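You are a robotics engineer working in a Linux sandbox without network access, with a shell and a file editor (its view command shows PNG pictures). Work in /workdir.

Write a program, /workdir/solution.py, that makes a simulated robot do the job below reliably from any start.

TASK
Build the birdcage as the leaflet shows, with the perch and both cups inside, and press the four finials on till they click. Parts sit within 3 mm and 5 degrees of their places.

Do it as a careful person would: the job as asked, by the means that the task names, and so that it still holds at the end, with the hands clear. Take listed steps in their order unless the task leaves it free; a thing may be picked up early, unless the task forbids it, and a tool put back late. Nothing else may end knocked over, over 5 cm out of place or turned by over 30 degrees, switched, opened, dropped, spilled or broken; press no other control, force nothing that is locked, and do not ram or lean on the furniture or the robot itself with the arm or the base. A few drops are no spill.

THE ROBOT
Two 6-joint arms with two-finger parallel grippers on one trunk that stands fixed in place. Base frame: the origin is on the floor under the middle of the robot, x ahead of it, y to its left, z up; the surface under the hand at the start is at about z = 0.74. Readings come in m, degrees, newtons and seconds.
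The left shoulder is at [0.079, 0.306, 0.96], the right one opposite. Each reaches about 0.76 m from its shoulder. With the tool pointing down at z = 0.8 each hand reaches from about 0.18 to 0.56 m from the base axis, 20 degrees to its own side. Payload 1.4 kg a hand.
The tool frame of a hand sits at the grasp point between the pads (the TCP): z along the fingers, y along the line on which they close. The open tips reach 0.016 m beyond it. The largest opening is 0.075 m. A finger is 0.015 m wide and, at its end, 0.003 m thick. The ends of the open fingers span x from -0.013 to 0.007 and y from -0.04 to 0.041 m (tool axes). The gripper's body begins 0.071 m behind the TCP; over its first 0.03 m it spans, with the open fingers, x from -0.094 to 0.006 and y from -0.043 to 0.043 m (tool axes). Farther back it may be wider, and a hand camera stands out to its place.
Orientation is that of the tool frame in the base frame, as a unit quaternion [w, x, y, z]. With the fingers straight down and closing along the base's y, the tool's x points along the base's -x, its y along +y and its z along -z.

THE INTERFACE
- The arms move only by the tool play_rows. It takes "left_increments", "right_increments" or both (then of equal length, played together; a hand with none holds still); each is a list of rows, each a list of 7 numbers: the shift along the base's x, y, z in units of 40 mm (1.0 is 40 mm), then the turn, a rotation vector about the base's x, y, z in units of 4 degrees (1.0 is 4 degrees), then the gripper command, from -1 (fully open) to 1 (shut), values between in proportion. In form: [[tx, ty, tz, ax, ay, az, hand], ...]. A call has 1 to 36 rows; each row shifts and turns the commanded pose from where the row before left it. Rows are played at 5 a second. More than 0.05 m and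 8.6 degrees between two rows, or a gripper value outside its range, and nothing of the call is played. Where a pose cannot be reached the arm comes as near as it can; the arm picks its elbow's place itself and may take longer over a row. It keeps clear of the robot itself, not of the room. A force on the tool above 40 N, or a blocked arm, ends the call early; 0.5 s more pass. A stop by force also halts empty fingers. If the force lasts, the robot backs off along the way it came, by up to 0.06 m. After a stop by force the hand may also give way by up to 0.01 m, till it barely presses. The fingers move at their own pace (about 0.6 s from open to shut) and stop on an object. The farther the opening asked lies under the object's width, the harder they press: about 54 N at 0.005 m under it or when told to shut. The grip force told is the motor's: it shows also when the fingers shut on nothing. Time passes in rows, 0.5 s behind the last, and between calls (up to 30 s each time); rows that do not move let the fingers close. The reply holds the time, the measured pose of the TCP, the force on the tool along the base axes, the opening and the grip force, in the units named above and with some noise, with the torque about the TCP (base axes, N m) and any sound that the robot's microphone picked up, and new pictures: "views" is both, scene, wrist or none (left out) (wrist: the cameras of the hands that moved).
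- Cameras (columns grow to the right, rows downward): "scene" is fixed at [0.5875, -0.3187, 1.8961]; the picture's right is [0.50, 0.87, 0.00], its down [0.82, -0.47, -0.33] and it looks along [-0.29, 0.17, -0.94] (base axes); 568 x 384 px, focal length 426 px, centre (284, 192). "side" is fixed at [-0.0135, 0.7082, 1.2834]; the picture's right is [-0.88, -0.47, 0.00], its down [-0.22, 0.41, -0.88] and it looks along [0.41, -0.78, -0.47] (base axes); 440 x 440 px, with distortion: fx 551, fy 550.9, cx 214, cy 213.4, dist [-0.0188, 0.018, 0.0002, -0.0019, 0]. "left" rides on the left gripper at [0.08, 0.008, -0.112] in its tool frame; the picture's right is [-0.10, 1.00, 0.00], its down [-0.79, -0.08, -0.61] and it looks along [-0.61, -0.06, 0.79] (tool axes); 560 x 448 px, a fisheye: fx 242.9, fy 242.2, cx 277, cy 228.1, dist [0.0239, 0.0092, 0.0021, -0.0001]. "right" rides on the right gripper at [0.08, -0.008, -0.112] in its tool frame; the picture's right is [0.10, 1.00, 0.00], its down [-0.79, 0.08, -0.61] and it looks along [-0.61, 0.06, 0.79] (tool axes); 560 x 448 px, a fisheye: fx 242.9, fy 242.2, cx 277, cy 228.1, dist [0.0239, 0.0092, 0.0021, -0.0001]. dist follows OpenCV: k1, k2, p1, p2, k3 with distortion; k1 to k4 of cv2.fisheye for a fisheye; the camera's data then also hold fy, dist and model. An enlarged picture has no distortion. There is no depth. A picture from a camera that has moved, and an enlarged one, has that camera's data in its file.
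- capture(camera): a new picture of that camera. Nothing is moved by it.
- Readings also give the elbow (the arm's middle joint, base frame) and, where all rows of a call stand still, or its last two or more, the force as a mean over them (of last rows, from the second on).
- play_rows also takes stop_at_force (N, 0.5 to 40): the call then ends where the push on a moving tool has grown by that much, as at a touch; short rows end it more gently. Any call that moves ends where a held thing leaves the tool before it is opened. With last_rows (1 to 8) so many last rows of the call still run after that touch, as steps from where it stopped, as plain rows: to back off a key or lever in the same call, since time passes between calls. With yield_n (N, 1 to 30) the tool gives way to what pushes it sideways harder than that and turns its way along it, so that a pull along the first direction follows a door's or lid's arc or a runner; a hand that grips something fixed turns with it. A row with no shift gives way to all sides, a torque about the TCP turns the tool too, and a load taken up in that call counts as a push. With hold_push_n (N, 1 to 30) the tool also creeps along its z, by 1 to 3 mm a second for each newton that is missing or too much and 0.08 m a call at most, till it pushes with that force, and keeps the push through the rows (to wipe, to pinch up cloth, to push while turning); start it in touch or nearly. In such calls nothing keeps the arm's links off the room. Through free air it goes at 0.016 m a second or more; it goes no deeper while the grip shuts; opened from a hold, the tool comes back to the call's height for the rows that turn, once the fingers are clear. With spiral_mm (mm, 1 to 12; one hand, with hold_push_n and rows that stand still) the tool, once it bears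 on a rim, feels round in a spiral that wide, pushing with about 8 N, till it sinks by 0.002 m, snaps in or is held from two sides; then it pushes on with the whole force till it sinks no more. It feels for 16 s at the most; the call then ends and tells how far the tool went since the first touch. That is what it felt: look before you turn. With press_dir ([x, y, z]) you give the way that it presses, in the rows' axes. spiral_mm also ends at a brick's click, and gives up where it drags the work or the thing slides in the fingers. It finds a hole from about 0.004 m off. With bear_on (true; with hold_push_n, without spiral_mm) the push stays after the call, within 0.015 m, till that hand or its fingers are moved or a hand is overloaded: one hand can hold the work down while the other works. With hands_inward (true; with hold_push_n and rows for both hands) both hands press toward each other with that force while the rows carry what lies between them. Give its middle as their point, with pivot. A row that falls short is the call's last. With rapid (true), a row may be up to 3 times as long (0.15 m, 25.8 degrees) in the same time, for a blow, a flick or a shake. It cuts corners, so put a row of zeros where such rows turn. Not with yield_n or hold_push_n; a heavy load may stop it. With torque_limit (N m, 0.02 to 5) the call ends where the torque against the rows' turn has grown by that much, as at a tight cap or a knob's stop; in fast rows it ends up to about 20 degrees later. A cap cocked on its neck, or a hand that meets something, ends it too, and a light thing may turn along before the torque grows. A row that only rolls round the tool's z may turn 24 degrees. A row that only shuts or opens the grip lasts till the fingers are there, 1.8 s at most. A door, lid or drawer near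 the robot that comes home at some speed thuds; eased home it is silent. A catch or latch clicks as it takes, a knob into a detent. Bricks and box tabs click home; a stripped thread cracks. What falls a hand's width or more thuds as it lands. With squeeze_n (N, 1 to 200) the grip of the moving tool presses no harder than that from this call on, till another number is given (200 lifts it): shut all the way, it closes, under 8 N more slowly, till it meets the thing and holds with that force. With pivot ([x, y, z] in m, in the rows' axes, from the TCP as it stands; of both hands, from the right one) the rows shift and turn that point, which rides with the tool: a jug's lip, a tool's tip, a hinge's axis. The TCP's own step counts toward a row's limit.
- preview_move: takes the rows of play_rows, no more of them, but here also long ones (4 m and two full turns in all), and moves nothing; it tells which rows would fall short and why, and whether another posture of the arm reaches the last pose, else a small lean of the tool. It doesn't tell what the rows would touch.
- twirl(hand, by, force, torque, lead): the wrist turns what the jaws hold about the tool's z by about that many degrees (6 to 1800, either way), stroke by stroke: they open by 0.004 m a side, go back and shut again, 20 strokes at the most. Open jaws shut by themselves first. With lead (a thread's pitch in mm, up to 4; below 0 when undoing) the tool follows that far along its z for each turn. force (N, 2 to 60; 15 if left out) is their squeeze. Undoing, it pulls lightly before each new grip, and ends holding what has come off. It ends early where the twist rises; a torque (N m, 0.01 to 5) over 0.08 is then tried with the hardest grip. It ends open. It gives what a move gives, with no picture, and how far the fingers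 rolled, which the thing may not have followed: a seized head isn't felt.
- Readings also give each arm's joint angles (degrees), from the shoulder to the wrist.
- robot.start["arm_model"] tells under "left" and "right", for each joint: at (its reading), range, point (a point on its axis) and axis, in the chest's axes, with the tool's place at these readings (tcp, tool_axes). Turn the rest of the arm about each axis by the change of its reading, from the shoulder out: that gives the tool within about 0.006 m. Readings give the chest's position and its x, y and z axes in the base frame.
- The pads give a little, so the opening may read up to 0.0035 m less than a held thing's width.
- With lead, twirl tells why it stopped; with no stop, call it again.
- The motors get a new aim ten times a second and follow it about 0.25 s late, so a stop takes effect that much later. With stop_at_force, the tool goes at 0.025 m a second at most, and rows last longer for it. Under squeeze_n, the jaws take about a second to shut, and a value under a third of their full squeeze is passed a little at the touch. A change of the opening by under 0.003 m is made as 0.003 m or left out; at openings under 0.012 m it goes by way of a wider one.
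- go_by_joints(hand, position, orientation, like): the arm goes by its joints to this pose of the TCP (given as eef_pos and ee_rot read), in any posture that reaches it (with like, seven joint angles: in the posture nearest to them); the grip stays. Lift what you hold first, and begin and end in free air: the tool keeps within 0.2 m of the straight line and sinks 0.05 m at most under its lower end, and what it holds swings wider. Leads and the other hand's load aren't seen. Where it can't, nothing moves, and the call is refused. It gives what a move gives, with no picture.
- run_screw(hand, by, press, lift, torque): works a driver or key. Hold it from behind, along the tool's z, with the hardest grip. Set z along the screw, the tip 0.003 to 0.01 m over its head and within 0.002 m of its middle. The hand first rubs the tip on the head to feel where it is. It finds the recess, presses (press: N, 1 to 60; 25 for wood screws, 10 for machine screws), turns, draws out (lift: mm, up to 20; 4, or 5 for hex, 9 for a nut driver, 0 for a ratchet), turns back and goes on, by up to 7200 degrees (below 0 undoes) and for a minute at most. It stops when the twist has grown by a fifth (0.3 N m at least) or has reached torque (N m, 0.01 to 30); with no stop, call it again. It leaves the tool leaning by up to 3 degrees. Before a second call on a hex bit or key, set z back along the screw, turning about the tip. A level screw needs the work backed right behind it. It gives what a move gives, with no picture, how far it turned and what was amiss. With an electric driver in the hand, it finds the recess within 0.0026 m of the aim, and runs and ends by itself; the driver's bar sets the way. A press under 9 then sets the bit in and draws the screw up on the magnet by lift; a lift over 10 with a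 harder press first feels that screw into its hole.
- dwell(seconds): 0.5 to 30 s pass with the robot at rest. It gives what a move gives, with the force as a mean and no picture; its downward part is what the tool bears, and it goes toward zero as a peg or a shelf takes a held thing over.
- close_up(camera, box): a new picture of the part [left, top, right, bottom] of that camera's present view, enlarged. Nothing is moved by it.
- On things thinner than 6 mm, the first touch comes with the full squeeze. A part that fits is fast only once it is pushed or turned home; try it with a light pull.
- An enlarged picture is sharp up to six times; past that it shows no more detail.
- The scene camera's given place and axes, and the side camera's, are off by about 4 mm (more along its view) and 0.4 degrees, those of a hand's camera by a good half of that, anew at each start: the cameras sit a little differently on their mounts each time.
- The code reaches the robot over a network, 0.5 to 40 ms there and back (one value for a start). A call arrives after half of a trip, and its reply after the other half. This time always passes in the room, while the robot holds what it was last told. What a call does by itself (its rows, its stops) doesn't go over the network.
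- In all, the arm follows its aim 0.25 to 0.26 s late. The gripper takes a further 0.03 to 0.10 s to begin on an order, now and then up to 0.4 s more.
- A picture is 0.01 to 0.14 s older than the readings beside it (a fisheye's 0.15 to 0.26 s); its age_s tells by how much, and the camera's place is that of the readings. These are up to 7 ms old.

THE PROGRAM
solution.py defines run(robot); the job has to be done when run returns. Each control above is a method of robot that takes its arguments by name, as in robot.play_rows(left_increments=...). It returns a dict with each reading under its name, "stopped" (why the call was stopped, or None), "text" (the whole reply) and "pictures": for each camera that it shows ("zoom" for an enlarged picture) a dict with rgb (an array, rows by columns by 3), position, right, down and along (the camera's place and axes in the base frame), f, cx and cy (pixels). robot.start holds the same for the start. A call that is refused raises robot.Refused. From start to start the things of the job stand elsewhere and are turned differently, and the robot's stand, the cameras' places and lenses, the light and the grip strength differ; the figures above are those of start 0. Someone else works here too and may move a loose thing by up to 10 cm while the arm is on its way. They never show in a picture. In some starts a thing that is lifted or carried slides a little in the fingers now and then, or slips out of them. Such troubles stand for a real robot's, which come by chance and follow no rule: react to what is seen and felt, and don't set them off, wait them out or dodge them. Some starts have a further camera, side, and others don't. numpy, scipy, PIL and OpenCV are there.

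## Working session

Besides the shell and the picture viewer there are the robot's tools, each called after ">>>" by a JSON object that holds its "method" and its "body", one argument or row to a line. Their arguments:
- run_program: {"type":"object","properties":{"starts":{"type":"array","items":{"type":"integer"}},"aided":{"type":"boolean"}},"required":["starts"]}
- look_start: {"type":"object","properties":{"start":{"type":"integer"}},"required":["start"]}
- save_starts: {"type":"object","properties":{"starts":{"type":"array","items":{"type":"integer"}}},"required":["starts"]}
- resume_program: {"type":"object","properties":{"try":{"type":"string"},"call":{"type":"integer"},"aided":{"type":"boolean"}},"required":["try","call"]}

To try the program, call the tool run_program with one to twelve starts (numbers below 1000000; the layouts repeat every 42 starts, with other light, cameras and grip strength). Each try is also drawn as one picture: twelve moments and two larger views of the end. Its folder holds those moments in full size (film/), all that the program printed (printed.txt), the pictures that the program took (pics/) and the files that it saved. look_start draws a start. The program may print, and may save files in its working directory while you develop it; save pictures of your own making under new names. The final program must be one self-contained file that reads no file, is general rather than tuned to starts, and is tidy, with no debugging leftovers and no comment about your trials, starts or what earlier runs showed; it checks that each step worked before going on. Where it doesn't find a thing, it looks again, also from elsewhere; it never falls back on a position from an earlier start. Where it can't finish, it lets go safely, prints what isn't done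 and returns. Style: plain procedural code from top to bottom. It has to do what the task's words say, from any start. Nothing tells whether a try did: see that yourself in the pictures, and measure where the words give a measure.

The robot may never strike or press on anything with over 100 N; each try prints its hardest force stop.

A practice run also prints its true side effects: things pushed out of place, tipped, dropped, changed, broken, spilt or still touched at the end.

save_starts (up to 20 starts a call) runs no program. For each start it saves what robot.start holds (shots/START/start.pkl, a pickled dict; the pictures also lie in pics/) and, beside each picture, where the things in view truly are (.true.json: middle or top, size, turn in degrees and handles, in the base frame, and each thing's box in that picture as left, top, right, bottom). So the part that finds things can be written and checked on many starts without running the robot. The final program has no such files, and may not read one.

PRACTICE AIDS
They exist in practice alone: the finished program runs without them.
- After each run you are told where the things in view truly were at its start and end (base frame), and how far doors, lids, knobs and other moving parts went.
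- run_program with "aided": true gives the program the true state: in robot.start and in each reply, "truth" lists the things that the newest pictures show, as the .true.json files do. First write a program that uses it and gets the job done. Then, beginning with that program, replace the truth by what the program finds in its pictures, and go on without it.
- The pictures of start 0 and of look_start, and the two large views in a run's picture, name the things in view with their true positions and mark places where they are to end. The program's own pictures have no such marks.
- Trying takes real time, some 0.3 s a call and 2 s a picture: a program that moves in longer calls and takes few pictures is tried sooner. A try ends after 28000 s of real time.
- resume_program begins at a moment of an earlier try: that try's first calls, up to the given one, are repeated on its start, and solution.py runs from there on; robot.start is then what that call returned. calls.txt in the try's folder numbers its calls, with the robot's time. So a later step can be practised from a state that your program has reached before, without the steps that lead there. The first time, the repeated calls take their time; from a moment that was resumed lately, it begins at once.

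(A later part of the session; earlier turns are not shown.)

```bash
cd /workdir; ls; wc -l src/*.py; cat tools/build.sh; cat tools/devtail.py; ls runs | tail -20
```

```text
exp
my
pics
runs
shots
solution.py
src
src_017
src_019
start0
tools
   84 src/10_geometry.py
   11 src/15_colours.py
   79 src/20_shapes.py
  190 src/25_parts.py
  128 src/30_arms.py
  257 src/40_vision.py
  190 src/50_motion.py
  115 src/55_looking.py
  200 src/60_survey.py
  251 src/70_planning.py
  198 src/75_handling.py
  216 src/80_fitting.py
  120 src/90_job.py
 2039 total
#!/bin/bash
# build.sh -> final solution.py ; build.sh dev [exp.py [RUN CALL]] -> with recorder (experiment's run, checkpoint embedded)
cd /workdir
if [ "$1" = dev ]; then cat src/*.py $2 tools/devtail.py > solution.py
  if [ -n "$3" ]; then echo "SAVED_AT = $4; SAVED = '$(base64 -w0 runs/$3/ck$4.pkl)'" >> solution.py; fi
else cat src/*.py > solution.py; fi
python3 -c "import ast;ast.parse(open('/workdir/solution.py').read())"; wc -l solution.py
# ---- development recorder (never part of the final program)
import pickle, time, traceback, sys as _sys, os as _os
np.set_printoptions(precision=4, suppress=True, linewidth=220)
DEV = {'log': open('dev.txt', 'w'), 'n': 0, 'clock': 0, 'calls': 0, 'reply': None, 'moves': []}
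def say(*a):
    print('%6.1f #%d' % (DEV['clock'], DEV['calls']), *a, file=DEV['log'], flush=True)
def off(A, B):
    return '%s %s' % (((A[:3, 3] - B[:3, 3]) / MM).round(1), (rotation_of(A @ inv(B)) / DEG).round(1))
class Rec:
    def __init__(s, r): s.r = r; s.start = r.start; s.Refused = r.Refused
    def __getattr__(s, k):
        def f(**kw):
            r = getattr(s.r, k)(**kw); DEV['calls'] += 1
            if 'clock' in r: DEV['clock'] = r['clock']; DEV['reply'] = r
            if r.get('truth'): DEV['truth'] = r['truth']
            t = r.get('text', '')
            extra = [l for l in t.split('\n') if l and not l.startswith(('clock', 'head pan', 'left_', 'right_', 'chest', 'stops so', 'left joints', 'right joints')) and k not in ('capture', 'close_up')]
            if 'left_force' in r: DEV['moves'].append((DEV['calls'], {h: (ARMS[h]['aim'].copy(), reading(r, h), r[h + '_force'], r[h + '_torque']) for h in ARMS}))
            if r.get('stopped') or extra: say('!!', k, r.get('stopped'), extra)
            return r
        return f
_fit = fit
def fit(cams, bodies, twists, others=(), wide=True):
    f = _fit(cams, bodies, twists, others, wide)
    DEV['n'] += 1
    DEV.setdefault('fits', {})[DEV['n']] = ([dict({k: v for k, v in c.items() if k not in ('rgb', 'maps')}, sum=int(c['rgb'][::4, ::4].sum())) for c in cams], list(bodies), twists, list(others), wide, f)
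    moved = [(p, f['move'] @ T) for p, T in bodies]
    ims = []
    for cam in cams:
        im = cam['rgb'][..., ::-1].copy()
        e = expected_edges(cam, moved, list(others) + cam.get('screens', []), np.eye(6))
        if len(e['pixels']):
            o, c = measure(cam, e, 1.5)
            for p, oo, cc in zip(e['pixels'].round().astype(int), o, c):
                im[p[1], p[0]:p[0] + 1 + (cam['model'] != 'fisheye')] = im[p[1] + (cam['model'] != 'fisheye'), p[0]:p[0] + 1 + (cam['model'] != 'fisheye')] = (0, 255, 0) if abs(oo) < .9 and cc > .4 else (255, 0, 255)
        ims.append(cv2.copyMakeBorder(im, 0, 560 - im.shape[0], 0, 0, 0) if len(cams) > 1 else im)
    cv2.imwrite('f%04d.jpg' % DEV['n'], np.hstack(ims), [1, 93, cv2.IMWRITE_JPEG_SAMPLING_FACTOR, cv2.IMWRITE_JPEG_SAMPLING_FACTOR_444])
    kind = [k for k, v in SHAPES.items() if v is bodies[0][0]]
    say('  fit %d %s<%s %s x%d share %.2f n %d' % (DEV['n'], _sys._getframe(1).f_code.co_name, _sys._getframe(2).f_code.co_name, kind, len(cams), f['share'], f['count']), off(moved[0][1], bodies[0][1]))
    return f
def dump(name='state.pkl'):
    pickle.dump({'ARMS': ARMS, 'THINGS': THINGS}, open(name, 'wb'))
def checkpoint(label=''):
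    say('CHECKPOINT', label); NOTES['label'] = label
    pickle.dump({k: globals()[k] for k in ('ARMS', 'THINGS', 'PLACED', 'NOTES', 'FALLEN', 'SPOILT') if k in globals()}, open('ck%d.pkl' % DEV['calls'], 'wb'))
def restore():
    if 'SAVED' not in globals(): return False
    import base64
    DEV['calls'] = SAVED_AT
    for k, v in pickle.loads(base64.b64decode(SAVED)).items():
        globals()[k].clear(); (globals()[k].update if isinstance(v, (dict, set)) else globals()[k].extend)(v)
    return True
def show_things():
    for n, T in THINGS.items():
        if n not in IN_RACK: say(n, T[:3, 3].round(4), round(yaw_of(T) / DEG, 1))
_run = run
def run(robot):
    t = time.process_time()
    try: _run(Rec(robot))
    except Exception:
        say(traceback.format_exc()); print(traceback.format_exc()[-250:] if 'Trouble' not in traceback.format_exc()[-200:] else traceback.format_exc().split('\n')[-2], end=' ')
    dump(); pickle.dump(DEV['moves'], open('moves.pkl', 'wb')); pickle.dump(DEV.get('fits'), open('fits.pkl', 'wb')); say('cpu', time.process_time() - t); print('clock', DEV['clock'], 'calls', DEV['calls'], 'cpu %.0f' % (time.process_time() - t))
def _short(v):
    if isinstance(v, dict) and 'grasp' in v:
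        h = v['hand']; return '%s %s %.2f %s>%s' % (v['name'], h, v['score'], (posture(h, THINGS[v['name']] @ v['grasp']) / DEG).round() if v['name'] in THINGS else '', (posture(h, v['goal'] @ v['grasp']) / DEG).round())
    if isinstance(v, np.ndarray): return (v / MM).round(2) if v.ndim == 1 else '%s/%.0f' % ((v[:3, 3] / MM).round(), yaw_of(v) / DEG)
    if isinstance(v, float): return round(v / MM, 1)
    return v
def _log(name, before=None, after=None):
    f = globals()[name]
    def g(*a, **k):
        if before: before(*a)
        r = f(*a, **k)
        if after: after(r, *a)
        return r
    globals()[name] = g
_st = lambda h, pose, point=(0, 0, 0): (((apply(load_pose(h), point) - apply(THINGS['floor'] @ pose, point)) / MM).round(1), (rotation_of(load_pose(h) @ inv(THINGS['floor'] @ pose)) / DEG).round(1), 'F', ARMS[h]['force'])
_log('take', lambda r, p: say('TAKE', _short(p), 'to', _short(p['goal'])), lambda _, r, p: say('held', ARMS[p['hand']]['opening'], ARMS[p['hand']]['force']))
_log('pull_floor', lambda r, p: say('PULL', p['hand'], p['way'], (posture(p['hand'], THINGS['floor'] @ p['hook']) / DEG).round()))
_log('work_place', None, lambda T: say('WORK', _short(T)))
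_log('miss', None, lambda m, r, h, e, pose, point, post: say('miss', _short(m), post or '', *_st(h, pose, point)))
_log('feel_in', None, lambda m, r, h, e, pose, point, post: say('IN', *_st(h, pose, point)))
_log('let_go', lambda r, h, T: say('LETGO', ARMS[h]['load'][0], off(load_pose(h), T), ARMS[h]['force']))
_log('check_seat', None, lambda ok, r, h, n: say('SITS', n))
_log('press_till_click', None, lambda c, r, h, s: say('CLICK', c, 'over lowest %.1f' % ((true_tool(h)[2, 3] - s) / MM)))
_log('add_one', lambda r, names: checkpoint(names[0]))
_log('lay_floor', lambda *a: checkpoint('lay'))
_log('learn_arms', lambda r: show_things())
_log('see_rest', None, lambda T, r, h, n, T0: say('REST', n, T is not None and (off(T, T0), 'lies' if T[2, 2] < .7 else 'stands')))
_cl = see_load
def see_load(hand, *a):
    g = ARMS[hand]['gripped']; _cl(hand, *a)
    if norm((ARMS[hand]['gripped'] - g)[:3, 3]) > 3 * MM: say('SLID', ARMS[hand]['load'][0], off(load_pose(hand), true_tool(hand) @ g))
_log('watch', None, lambda ok, r, h, s: say('WATCH', ok, (aimed(other(h)) / DEG).round(), 'eye', _short((inv(THINGS['floor'] @ s) @ true_tool(other(h)) @ ARMS[other(h)]['mount'])[:3, 3]).round()))
Trouble.__init__ = lambda s, m: say('TROUBLE', m)
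_wake = wake
def wake(robot):
    if restore():
        for k in SKIP[:1 if NOTES['label'] == 'lay' else 3]: globals()[k] = lambda *a: None
    else: _wake(robot)
SKIP = ('learn_arms', 'lay_floor', 'work_place'); NOTES = {}
DROPS = globals().get('DROPS', {})      # name -> row of the next carry at which the fingers are opened (practice for the recovery)
_go = go
def go(robot, hand, path, step=0.035):
    arm = ARMS[hand]
    if arm['load'] and arm['load'][0] in DROPS and step == 0.03:
        name = arm['load'][0]; rows = paced(hand, [aimed(hand), *path], step); k = min(DROPS.pop(name), len(rows) - 1)
        rows = np.vstack([rows, [rows[-1]] * 4])[:k + 3]; out = []
        for i, T in enumerate(frames(hand, rows)[-1]):
            out.append([*(T[:3, 3] - arm['aim'][:3, 3]) / 0.04, *rotation_of(T @ inv(arm['aim'])) / (4 * DEG), 1.0 if i < k else 1 - 2 * (grip_of(name)['width'] + .008) / WIDEST]); arm['aim'] = T
        say('DROP', name, k, _short(true_tool(hand, rows[k]) @ arm['load'][1]))
        take_readings(robot.play_rows(**{hand + '_increments': np.array(out).tolist()}))
        nudge(robot, hand, shift(0.02 * Z)); play(robot, hand, [aimed(hand)] * 3)
    _go(robot, hand, path, step)
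015_start7
016_start7
017_start11
017_start20
017_start3
017_start4
018_start20
018_start3
018_start5
018_start6
018_start8
018_start9
019_start2
019_start20
019_start3
019_start36
020_start0
020_start12
020_start26
020_start7
```

```bash
cd /workdir; cat src/90_job.py src/80_fitting.py
```

```text
# ---------------------------------------------------------------- the job

STEPS = [CUPS, ['perch'], POSTS, PANELS[:3], ['door panel'], ['roof'], FINIALS]


def learn_arms(robot):
    rack = ['rack', *IN_RACK]
    for hand, sights in (('right', [['floor'], ['roof'], ['floor']]), ('left', [['floor'], rack, rack, ['floor']])):
        park(robot, other(hand))
        calibrate(robot, hand, [(names, 2) for names in sights])


def deliver(robot, hand):
    """Bring a hand's load where its plan says; after three failures, back to where it came from."""
    plan = ARMS[hand]['plan']
    plan['tries'] += 1
    if plan['tries'] > 3:
        put_down(robot, hand, plan['start'])
    elif 'seat' in plan:
        fit_load(robot, hand, plan['seat'])
    else:
        put_down(robot, hand, plan['goal'])


def carry_out(robot, plan):
    SPOILT.append(THINGS[plan['name']] @ plan['grasp'])
    take(robot, plan)
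    deliver(robot, plan['hand'])
    SPOILT.pop()


def lay_floor(robot, goal, moves):
    """One move toward laying the floor at its place, with the small parts standing clear; true when it is so."""
    names = [name for name in moves if moves[name] < 5 and awkward(name, goal)]
    plan = next(filter(None, (plan_aside(name, goal) for name in names)), None)
    if plan:
        moves[plan['name']] += 1
    elif norm(THINGS['floor'][:3, 3] - goal[:3, 3]) < 0.012 and angle(THINGS['floor'][:3, 0], goal[:3, 0]) < 6 * DEG:
        return True
    else:
        survey(robot, anew=True)
        if any(moves[name] < 5 and awkward(name, goal) and name not in names for name in moves):
            return False
        plan = plan_floor(goal) or plan_pull(goal)
    if not plan:
        raise Trouble('the floor cannot be brought to its place')
    (pull_floor if 'hook' in plan else carry_out)(robot, plan)
    return False


def plan_small(name):
    """Fit a cup or a finial or, where that cannot be done from where it is, move it."""
    floor = THINGS['floor']
    goals = floor @ np.vstack(SEATS[kind_of(name)][free_seats(name)])
    plan = None if lies(name) else plan_move(name, goals, approach_of(name))
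    return dict(plan, seat=inv(floor) @ plan['goal']) if plan else plan_aside(name, floor)


def add_one(robot, step):
    """One move toward fitting these parts; true when all of them are in."""
    names = [name for name in step if name not in PLACED]
    if not names:
        return True
    if names[0] in CUPS + FINIALS:
        plans = map(plan_small, sorted(names, key=lies, reverse=True))
    else:
        plans = (dict(plan, seat=inv(THINGS['floor']) @ plan['goal']) for plan in rehearse(names, {}))
    plan = next(filter(None, plans), None)
    if not plan:
        raise Trouble('out of reach: ' + ', '.join(names))
    carry_out(robot, plan)
    return False


def persist(robot, action, *arguments):
    """Repeat an action till it gives a result; after a mishap, back off, look round and finish what was begun."""
    mishaps = 0
    for _ in range(40):
        try:
            for hand in ARMS if mishaps else []:
                draw_back(robot, hand)
            survey(robot)
            for hand in [hand for hand in ARMS if ARMS[hand]['load']]:
                deliver(robot, hand)
                survey(robot)
            result = action(robot, *arguments)
            if result is not False:
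                return result
            mishaps = 0
        except (Trouble, robot.Refused) as trouble:
            mishaps += 1
            if mishaps > 6:
                raise Trouble(str(trouble))
    raise Trouble('the work makes no headway')


def withdraw(robot):
    """Put back whatever the hands still hold, and take them clear."""
    for hand, arm in ARMS.items():
        for _ in range(3):
            with contextlib.suppress(Trouble, robot.Refused):
                draw_back(robot, hand)
                if arm['load']:
                    set_down(robot, hand, arm['plan']['start'])
                park(robot, hand)
                break


def run(robot):
    wake(robot)
    try:
        persist(robot, learn_arms)
        persist(robot, lay_floor, work_place(), dict.fromkeys(FINIALS + CUPS, 0))
        for step in STEPS:
            persist(robot, add_one, step)
    except Trouble as trouble:
        print(f'Given up: {trouble}. Not fitted:', ', '.join(name for name in sum(STEPS, []) if name not in PLACED))
    withdraw(robot)


# ---------------------------------------------------------------- fitting parts into the cage

def nearest_post(point):
    return min(POSTS, key=lambda post: norm(PLACED[post][:3, 3] - point))


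def entries_of(name, seat):
    """How a part enters its seat: its pose on the floor at each mouth, its point that leads, the parts it meets.

    A part with several mouths to find is held at a slant, so that it finds them one by one."""
    depth = grip_of(name)['depth']
    if name in PANELS:
        half = shape_of(name)['blocks'][0, 1, 0]
        corners, slant, inset = [half * X, -half * X], turn(0.009 / (2 * half) * Y), 0.8 * MM
    elif name == 'roof':
        corners, slant, inset = np.c_[sorted(CORNERS), np.zeros(4)] * MM, turn(2 * DEG * X - 2.9 * DEG * Y), 0
    else:
        lead = -depth * Z * (name in ['perch', *POSTS])
        return [(shift(depth * Z) @ seat, lead, [nearest_post(seat[:3, 3]), 'roof'] if name in FINIALS else [])]
    return [(seat @ shift(depth * Z + corner - inset * unit(corner)) @ slant @ shift(-corner), corner,
             [nearest_post(apply(seat, corner))]) for corner in corners]


def height_over(hand, pose, point=(0, 0, 0)):
    """How far a point of the load is above where it would be at this pose on the floor."""
    return apply(load_pose(hand), point)[2] - apply(THINGS['floor'] @ pose, point)[2]


def see_cage(robot, eyes, spot=None):
    """Find the cage with these hands' cameras, with close-ups of a spot on it; gives the pictures that are of use."""
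    cams = []
    for eye in eyes:
        views = [snapshot(robot, eye)]
        if spot is not None:
            round_spot = apply(THINGS['floor'], spot) + 0.012 * np.vstack([np.eye(3), -np.eye(3)])
            views.append(enlarged(robot, eye, views[0], round_spot))
        if locate(eye, views, cage(), *((0, 0.55) if cams else (1.0, 0.33))):
            cams += views
        elif not cams:
            lose('floor')
    return cams


def miss(robot, hand, eyes, pose, point, met):
    """Look how far sideways the load's leading point is off its mouth."""
    cams = see_cage(robot, eyes, apply(pose, point))
    see_load(hand, cams, 2.0 * (eyes != [hand]))
    mouth = apply(THINGS['floor'] @ pose, point)
    if met:
        screens = bodies_of(name for name in cage() if name not in met) + load_bodies(hand)
        found = fit(cams, bodies_of(met), freedom(THINGS[met[0]], (0.4, 0.4, 0.3), (0.5, 0.5, 1)), screens)
        mouth = apply(found['move'], mouth) if found['share'] > 0.35 else mouth
    off, view = apply(load_pose(hand), point) - mouth, cams[0]['T'][:3, 3] - mouth
    if eyes == [hand] and ARMS[hand]['force'][2] > 5 and abs(off[2]) < 5 * MM:
        return off - view * off[2] / view[2]        # it touches, so what seems to be height is distance from the eye
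    return off * [1, 1, 0]


def peck(robot, hand, pose, point, sideways, up, down):
    """Lift the load, move it sideways, turn it about its point to match the pose, and lower it again."""
    T = commanded(hand) @ ARMS[hand]['load'][1]
    T = shift(sideways) @ about(apply(T, point), rotation_of(THINGS['floor'] @ pose @ inv(T))) @ commanded(hand)
    heights = np.r_[up, np.linspace(up, up - down, int(down / 0.0017) + 2)]
    play(robot, hand, posture(hand, np.array([shift(h * Z) @ T for h in heights])))


def feel_in(robot, hand, eyes, pose, point, met):
    """Try again and again, looking at each miss, till the load's point sinks into its mouth."""
    arm, stray = ARMS[hand], np.zeros(3)
    for attempt in range(13):
        off = miss(robot, hand, eyes, pose, point, met)
        height = height_over(hand, pose, point)
        if height < -4.2 * MM and norm(off) < 3 * MM:
            return
        if height < -0.012:
            break
        before, stray = stray, RNG.normal(size=3) * [1, 1, 0] * np.clip(0.15 * (attempt - 1), 0, 1) * MM
        if attempt or arm['force'][2] > 5:
            up = max(0.0025 - height, 0.003) + max(arm['force'][2], 0) * give(hand)
            peck(robot, hand, pose, point, stray - before - 0.8 * (off - before), up, 0.007)
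        else:
            peck(robot, hand, pose, point, -off, 0, np.clip(height + 0.002, 0, 0.008))
        press_down(robot, hand, height_over(hand, pose, point) + 0.007, 7)
        if eyes == [hand] and height_over(hand, pose, point) < -4.2 * MM:
            return
    raise Trouble(f'the {arm["load"][0]} does not go in')


def slide_home(robot, hand, eye, seat):
    """Lower a part that has entered till it sits; where it sticks, ease it and line it up anew."""
    arm, name = ARMS[hand], ARMS[hand]['load'][0]
    for _ in range(4):
        height = height_over(hand, seat)
        if name in PANELS + ['roof']:
            level = shift((height + commanded(hand)[2, 3] - true_tool(hand)[2, 3]) * Z) @ THINGS['floor'] @ seat
            nudge(robot, hand, level @ inv(commanded(hand) @ arm['load'][1]))
        if height > 0.02:
            nudge(robot, hand, shift((0.006 - height) * Z), 0.008, stop_at_force=14)
        press_down(robot, hand, height_over(hand, seat) + 0.004 + 8 * give(hand), 8)
        if eye == hand and height_over(hand, seat) < 3.5 * MM:
            return
        sideways = -miss(robot, hand, [eye], seat, np.zeros(3), [])
        if height_over(hand, seat) < 2.5 * MM:
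            return
        unload(robot, hand)
        peck(robot, hand, seat, np.zeros(3), sideways * min(1, 1.5 * MM / (norm(sideways) + 1e-9)), 0.003, 0.002)
    raise Trouble(f'the {name} does not go home')


def press_till_click(robot, hand, lowest):
    """Press straight down, harder and harder, till a catch is heard or the tool sinks to this level."""
    arm = ARMS[hand]
    press_down(robot, hand, true_tool(hand)[2, 3] - lowest, 4)
    start, height, clicked = commanded(hand), true_tool(hand)[2, 3], False
    for push in range(4, 60, 4):
        if clicked or arm['force'][2] > 33 or true_tool(hand)[2, 3] < lowest - 8 * give(hand):
            break
        clicked = 'snap' in arm['heard']
        sunk = posture(hand, shift((true_tool(hand)[2, 3] - height) * Z) @ start)
        if play(robot, hand, [sunk - push * levers(hand) / STIFFNESS] * 2):
            break
    play(robot, hand, [posture(hand, shift((true_tool(hand)[2, 3] - height) * Z) @ start)] * 2)
    return 'snap' in arm['heard']


def snap_on(robot, hand, seat):
    """Press a finial on its pin and let it go; if it slides in the pinch, press on its dome with the fingertips."""
    name, dome = ARMS[hand]['load'][0], apply(THINGS['floor'] @ seat, 0.023 * Z)
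    clicked = press_till_click(robot, hand, true_tool(hand)[2, 3] - height_over(hand, seat) - 0.002)
    let_go(robot, hand, THINGS['floor'] @ seat)
    if not clicked:
        PLACED[name] = seat
        check_seat(robot, hand, name)
        set_grip(robot, hand, 0.008)
        on_top = shift(dome - apply(true_tool(hand), FINGERTIP)) @ true_tool(hand)
        line(robot, hand, shift(0.007 * Z) @ on_top, 0.008)
        settle(robot, hand, shift(0.007 * Z) @ on_top, 0.5 * MM)
        clicked = press_till_click(robot, hand, on_top[2, 3] - 0.005)
        unload(robot, hand)
        nudge(robot, hand, shift(0.015 * Z))
    if not clicked:
        del PLACED[name]
        raise Trouble(f'the {name} does not click')


def watch(robot, hand, seat):
    """Have the free hand look at the top of the cage from the side, best face on to a seat; false if it cannot."""
    eye, (name, held), goal = other(hand), ARMS[hand]['load'], THINGS['floor'] @ seat
    middle = apply(THINGS['floor'], (0, 0, 0.15))
    options = viewpoints(eye, (middle + goal[:3, 3] * [1, 1, 0] + middle * [0, 0, 1]) / 2, (0.17, 0.21, 0.25, 0.3),
                         0.04, (30, 45, 60, 75))
    lowered = arm_bodies(hand, posture(hand, goal @ inv(held)))
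    options = options[room_for(eye, options, WIDEST, lowered) > 0.04] if len(options) else options
    if not len(options):
        return False
    places = (true_tool(eye, options) @ ARMS[eye]['mount'])[:, :3, 3]
    mouths = np.array([apply(THINGS['floor'] @ pose, point) for pose, point, _ in entries_of(name, seat)])
    screens = lowered + [PLATFORM] + bodies_of(thing for thing in THINGS if thing not in cage())
    view = unit(places - mouths.mean(0))
    score = np.minimum(leeway(options), 0.4) - 2 * norm(places - middle) - 0.15 * np.abs(options[:, 5])
    score -= np.abs(view[:, 2] - 0.45) + [hidden(place, mouths, screens).mean() for place in places]
    score += (name in PANELS) * np.minimum(np.abs(view @ goal[:3, 1]), 0.75)
    travel(robot, eye, options[np.argmax(score + RNG.normal(size=len(score)) * 0.02)])
    return True


def check_seat(robot, eye, name):
    """Look whether a part that was let go is in its seat; if not, it counts as loose again."""
    cams = see_cage(robot, [eye])
    screens = bodies_of(other for other in cage() if other != name)
    middle = corners_of(bodies_of([name])).mean(0)

    def seen(shifts, turns):
        found = fit(cams, bodies_of([name]), freedom(shift(middle), shifts, turns), screens)
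        off = norm(np.maximum(apply(found['move'], middle) - middle, [-1, -1, 0]))
        return dict(found, off=off > 3 * MM or norm(rotation_of(found['move'])) > 5 * DEG)

    near = seen((1, 1, 1.5), (0.7, 0.7, 1))
    if near['count'] < 25 or near['share'] > 0.5 and not near['off']:
        return
    far = max((seen((2, 2, 4), (7, 7, 3)) for _ in range(3)), key=lambda found: found['share'])
    if far['off'] and far['share'] > 0.5 or max(near['share'], far['share']) < 0.25:
        del PLACED[name]
        FALLEN.add(name)
        THINGS[name] = far['move'] @ THINGS[name]
        if far['share'] <= 0.5:
            del THINGS[name]
        raise Trouble(f'the {name} does not sit right')


def fit_load(robot, hand, seat):
    """Bring the load to its seat, which is given on the floor, and fit it there.

    A hand sees a panel edge on, and the roof hides the cage from it, so for these the other hand watches."""
    arm, name, eyes = ARMS[hand], ARMS[hand]['load'][0], [hand]
    travel(robot, hand, posture(hand, shift(approach_of(name) * Z) @ THINGS['floor'] @ seat @ inv(arm['load'][1])))
    if name in PANELS + ['roof'] and watch(robot, hand, seat):
        eyes = [other(hand)] + [hand] * (name in PANELS)
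    if hand not in eyes:
        see_load(hand, [snapshot(robot, hand)])
    see_load(hand, see_cage(robot, eyes), 3.5 * (eyes != [hand]))
    entries = entries_of(name, seat)
    above = shift((0.027 if name in PANELS else 0.007) * Z) @ THINGS['floor'] @ entries[0][0]
    line(robot, hand, above @ inv(arm['load'][1]), 0.008)
    arm['heard'] = ''
    for entry in entries:
        feel_in(robot, hand, eyes, *entry)
    if name in FINIALS:
        snap_on(robot, hand, seat)
    else:
        slide_home(robot, hand, eyes[0], seat)
        let_go(robot, hand, THINGS['floor'] @ seat)
    PLACED[name] = seat
    check_seat(robot, eyes[0], name)
```

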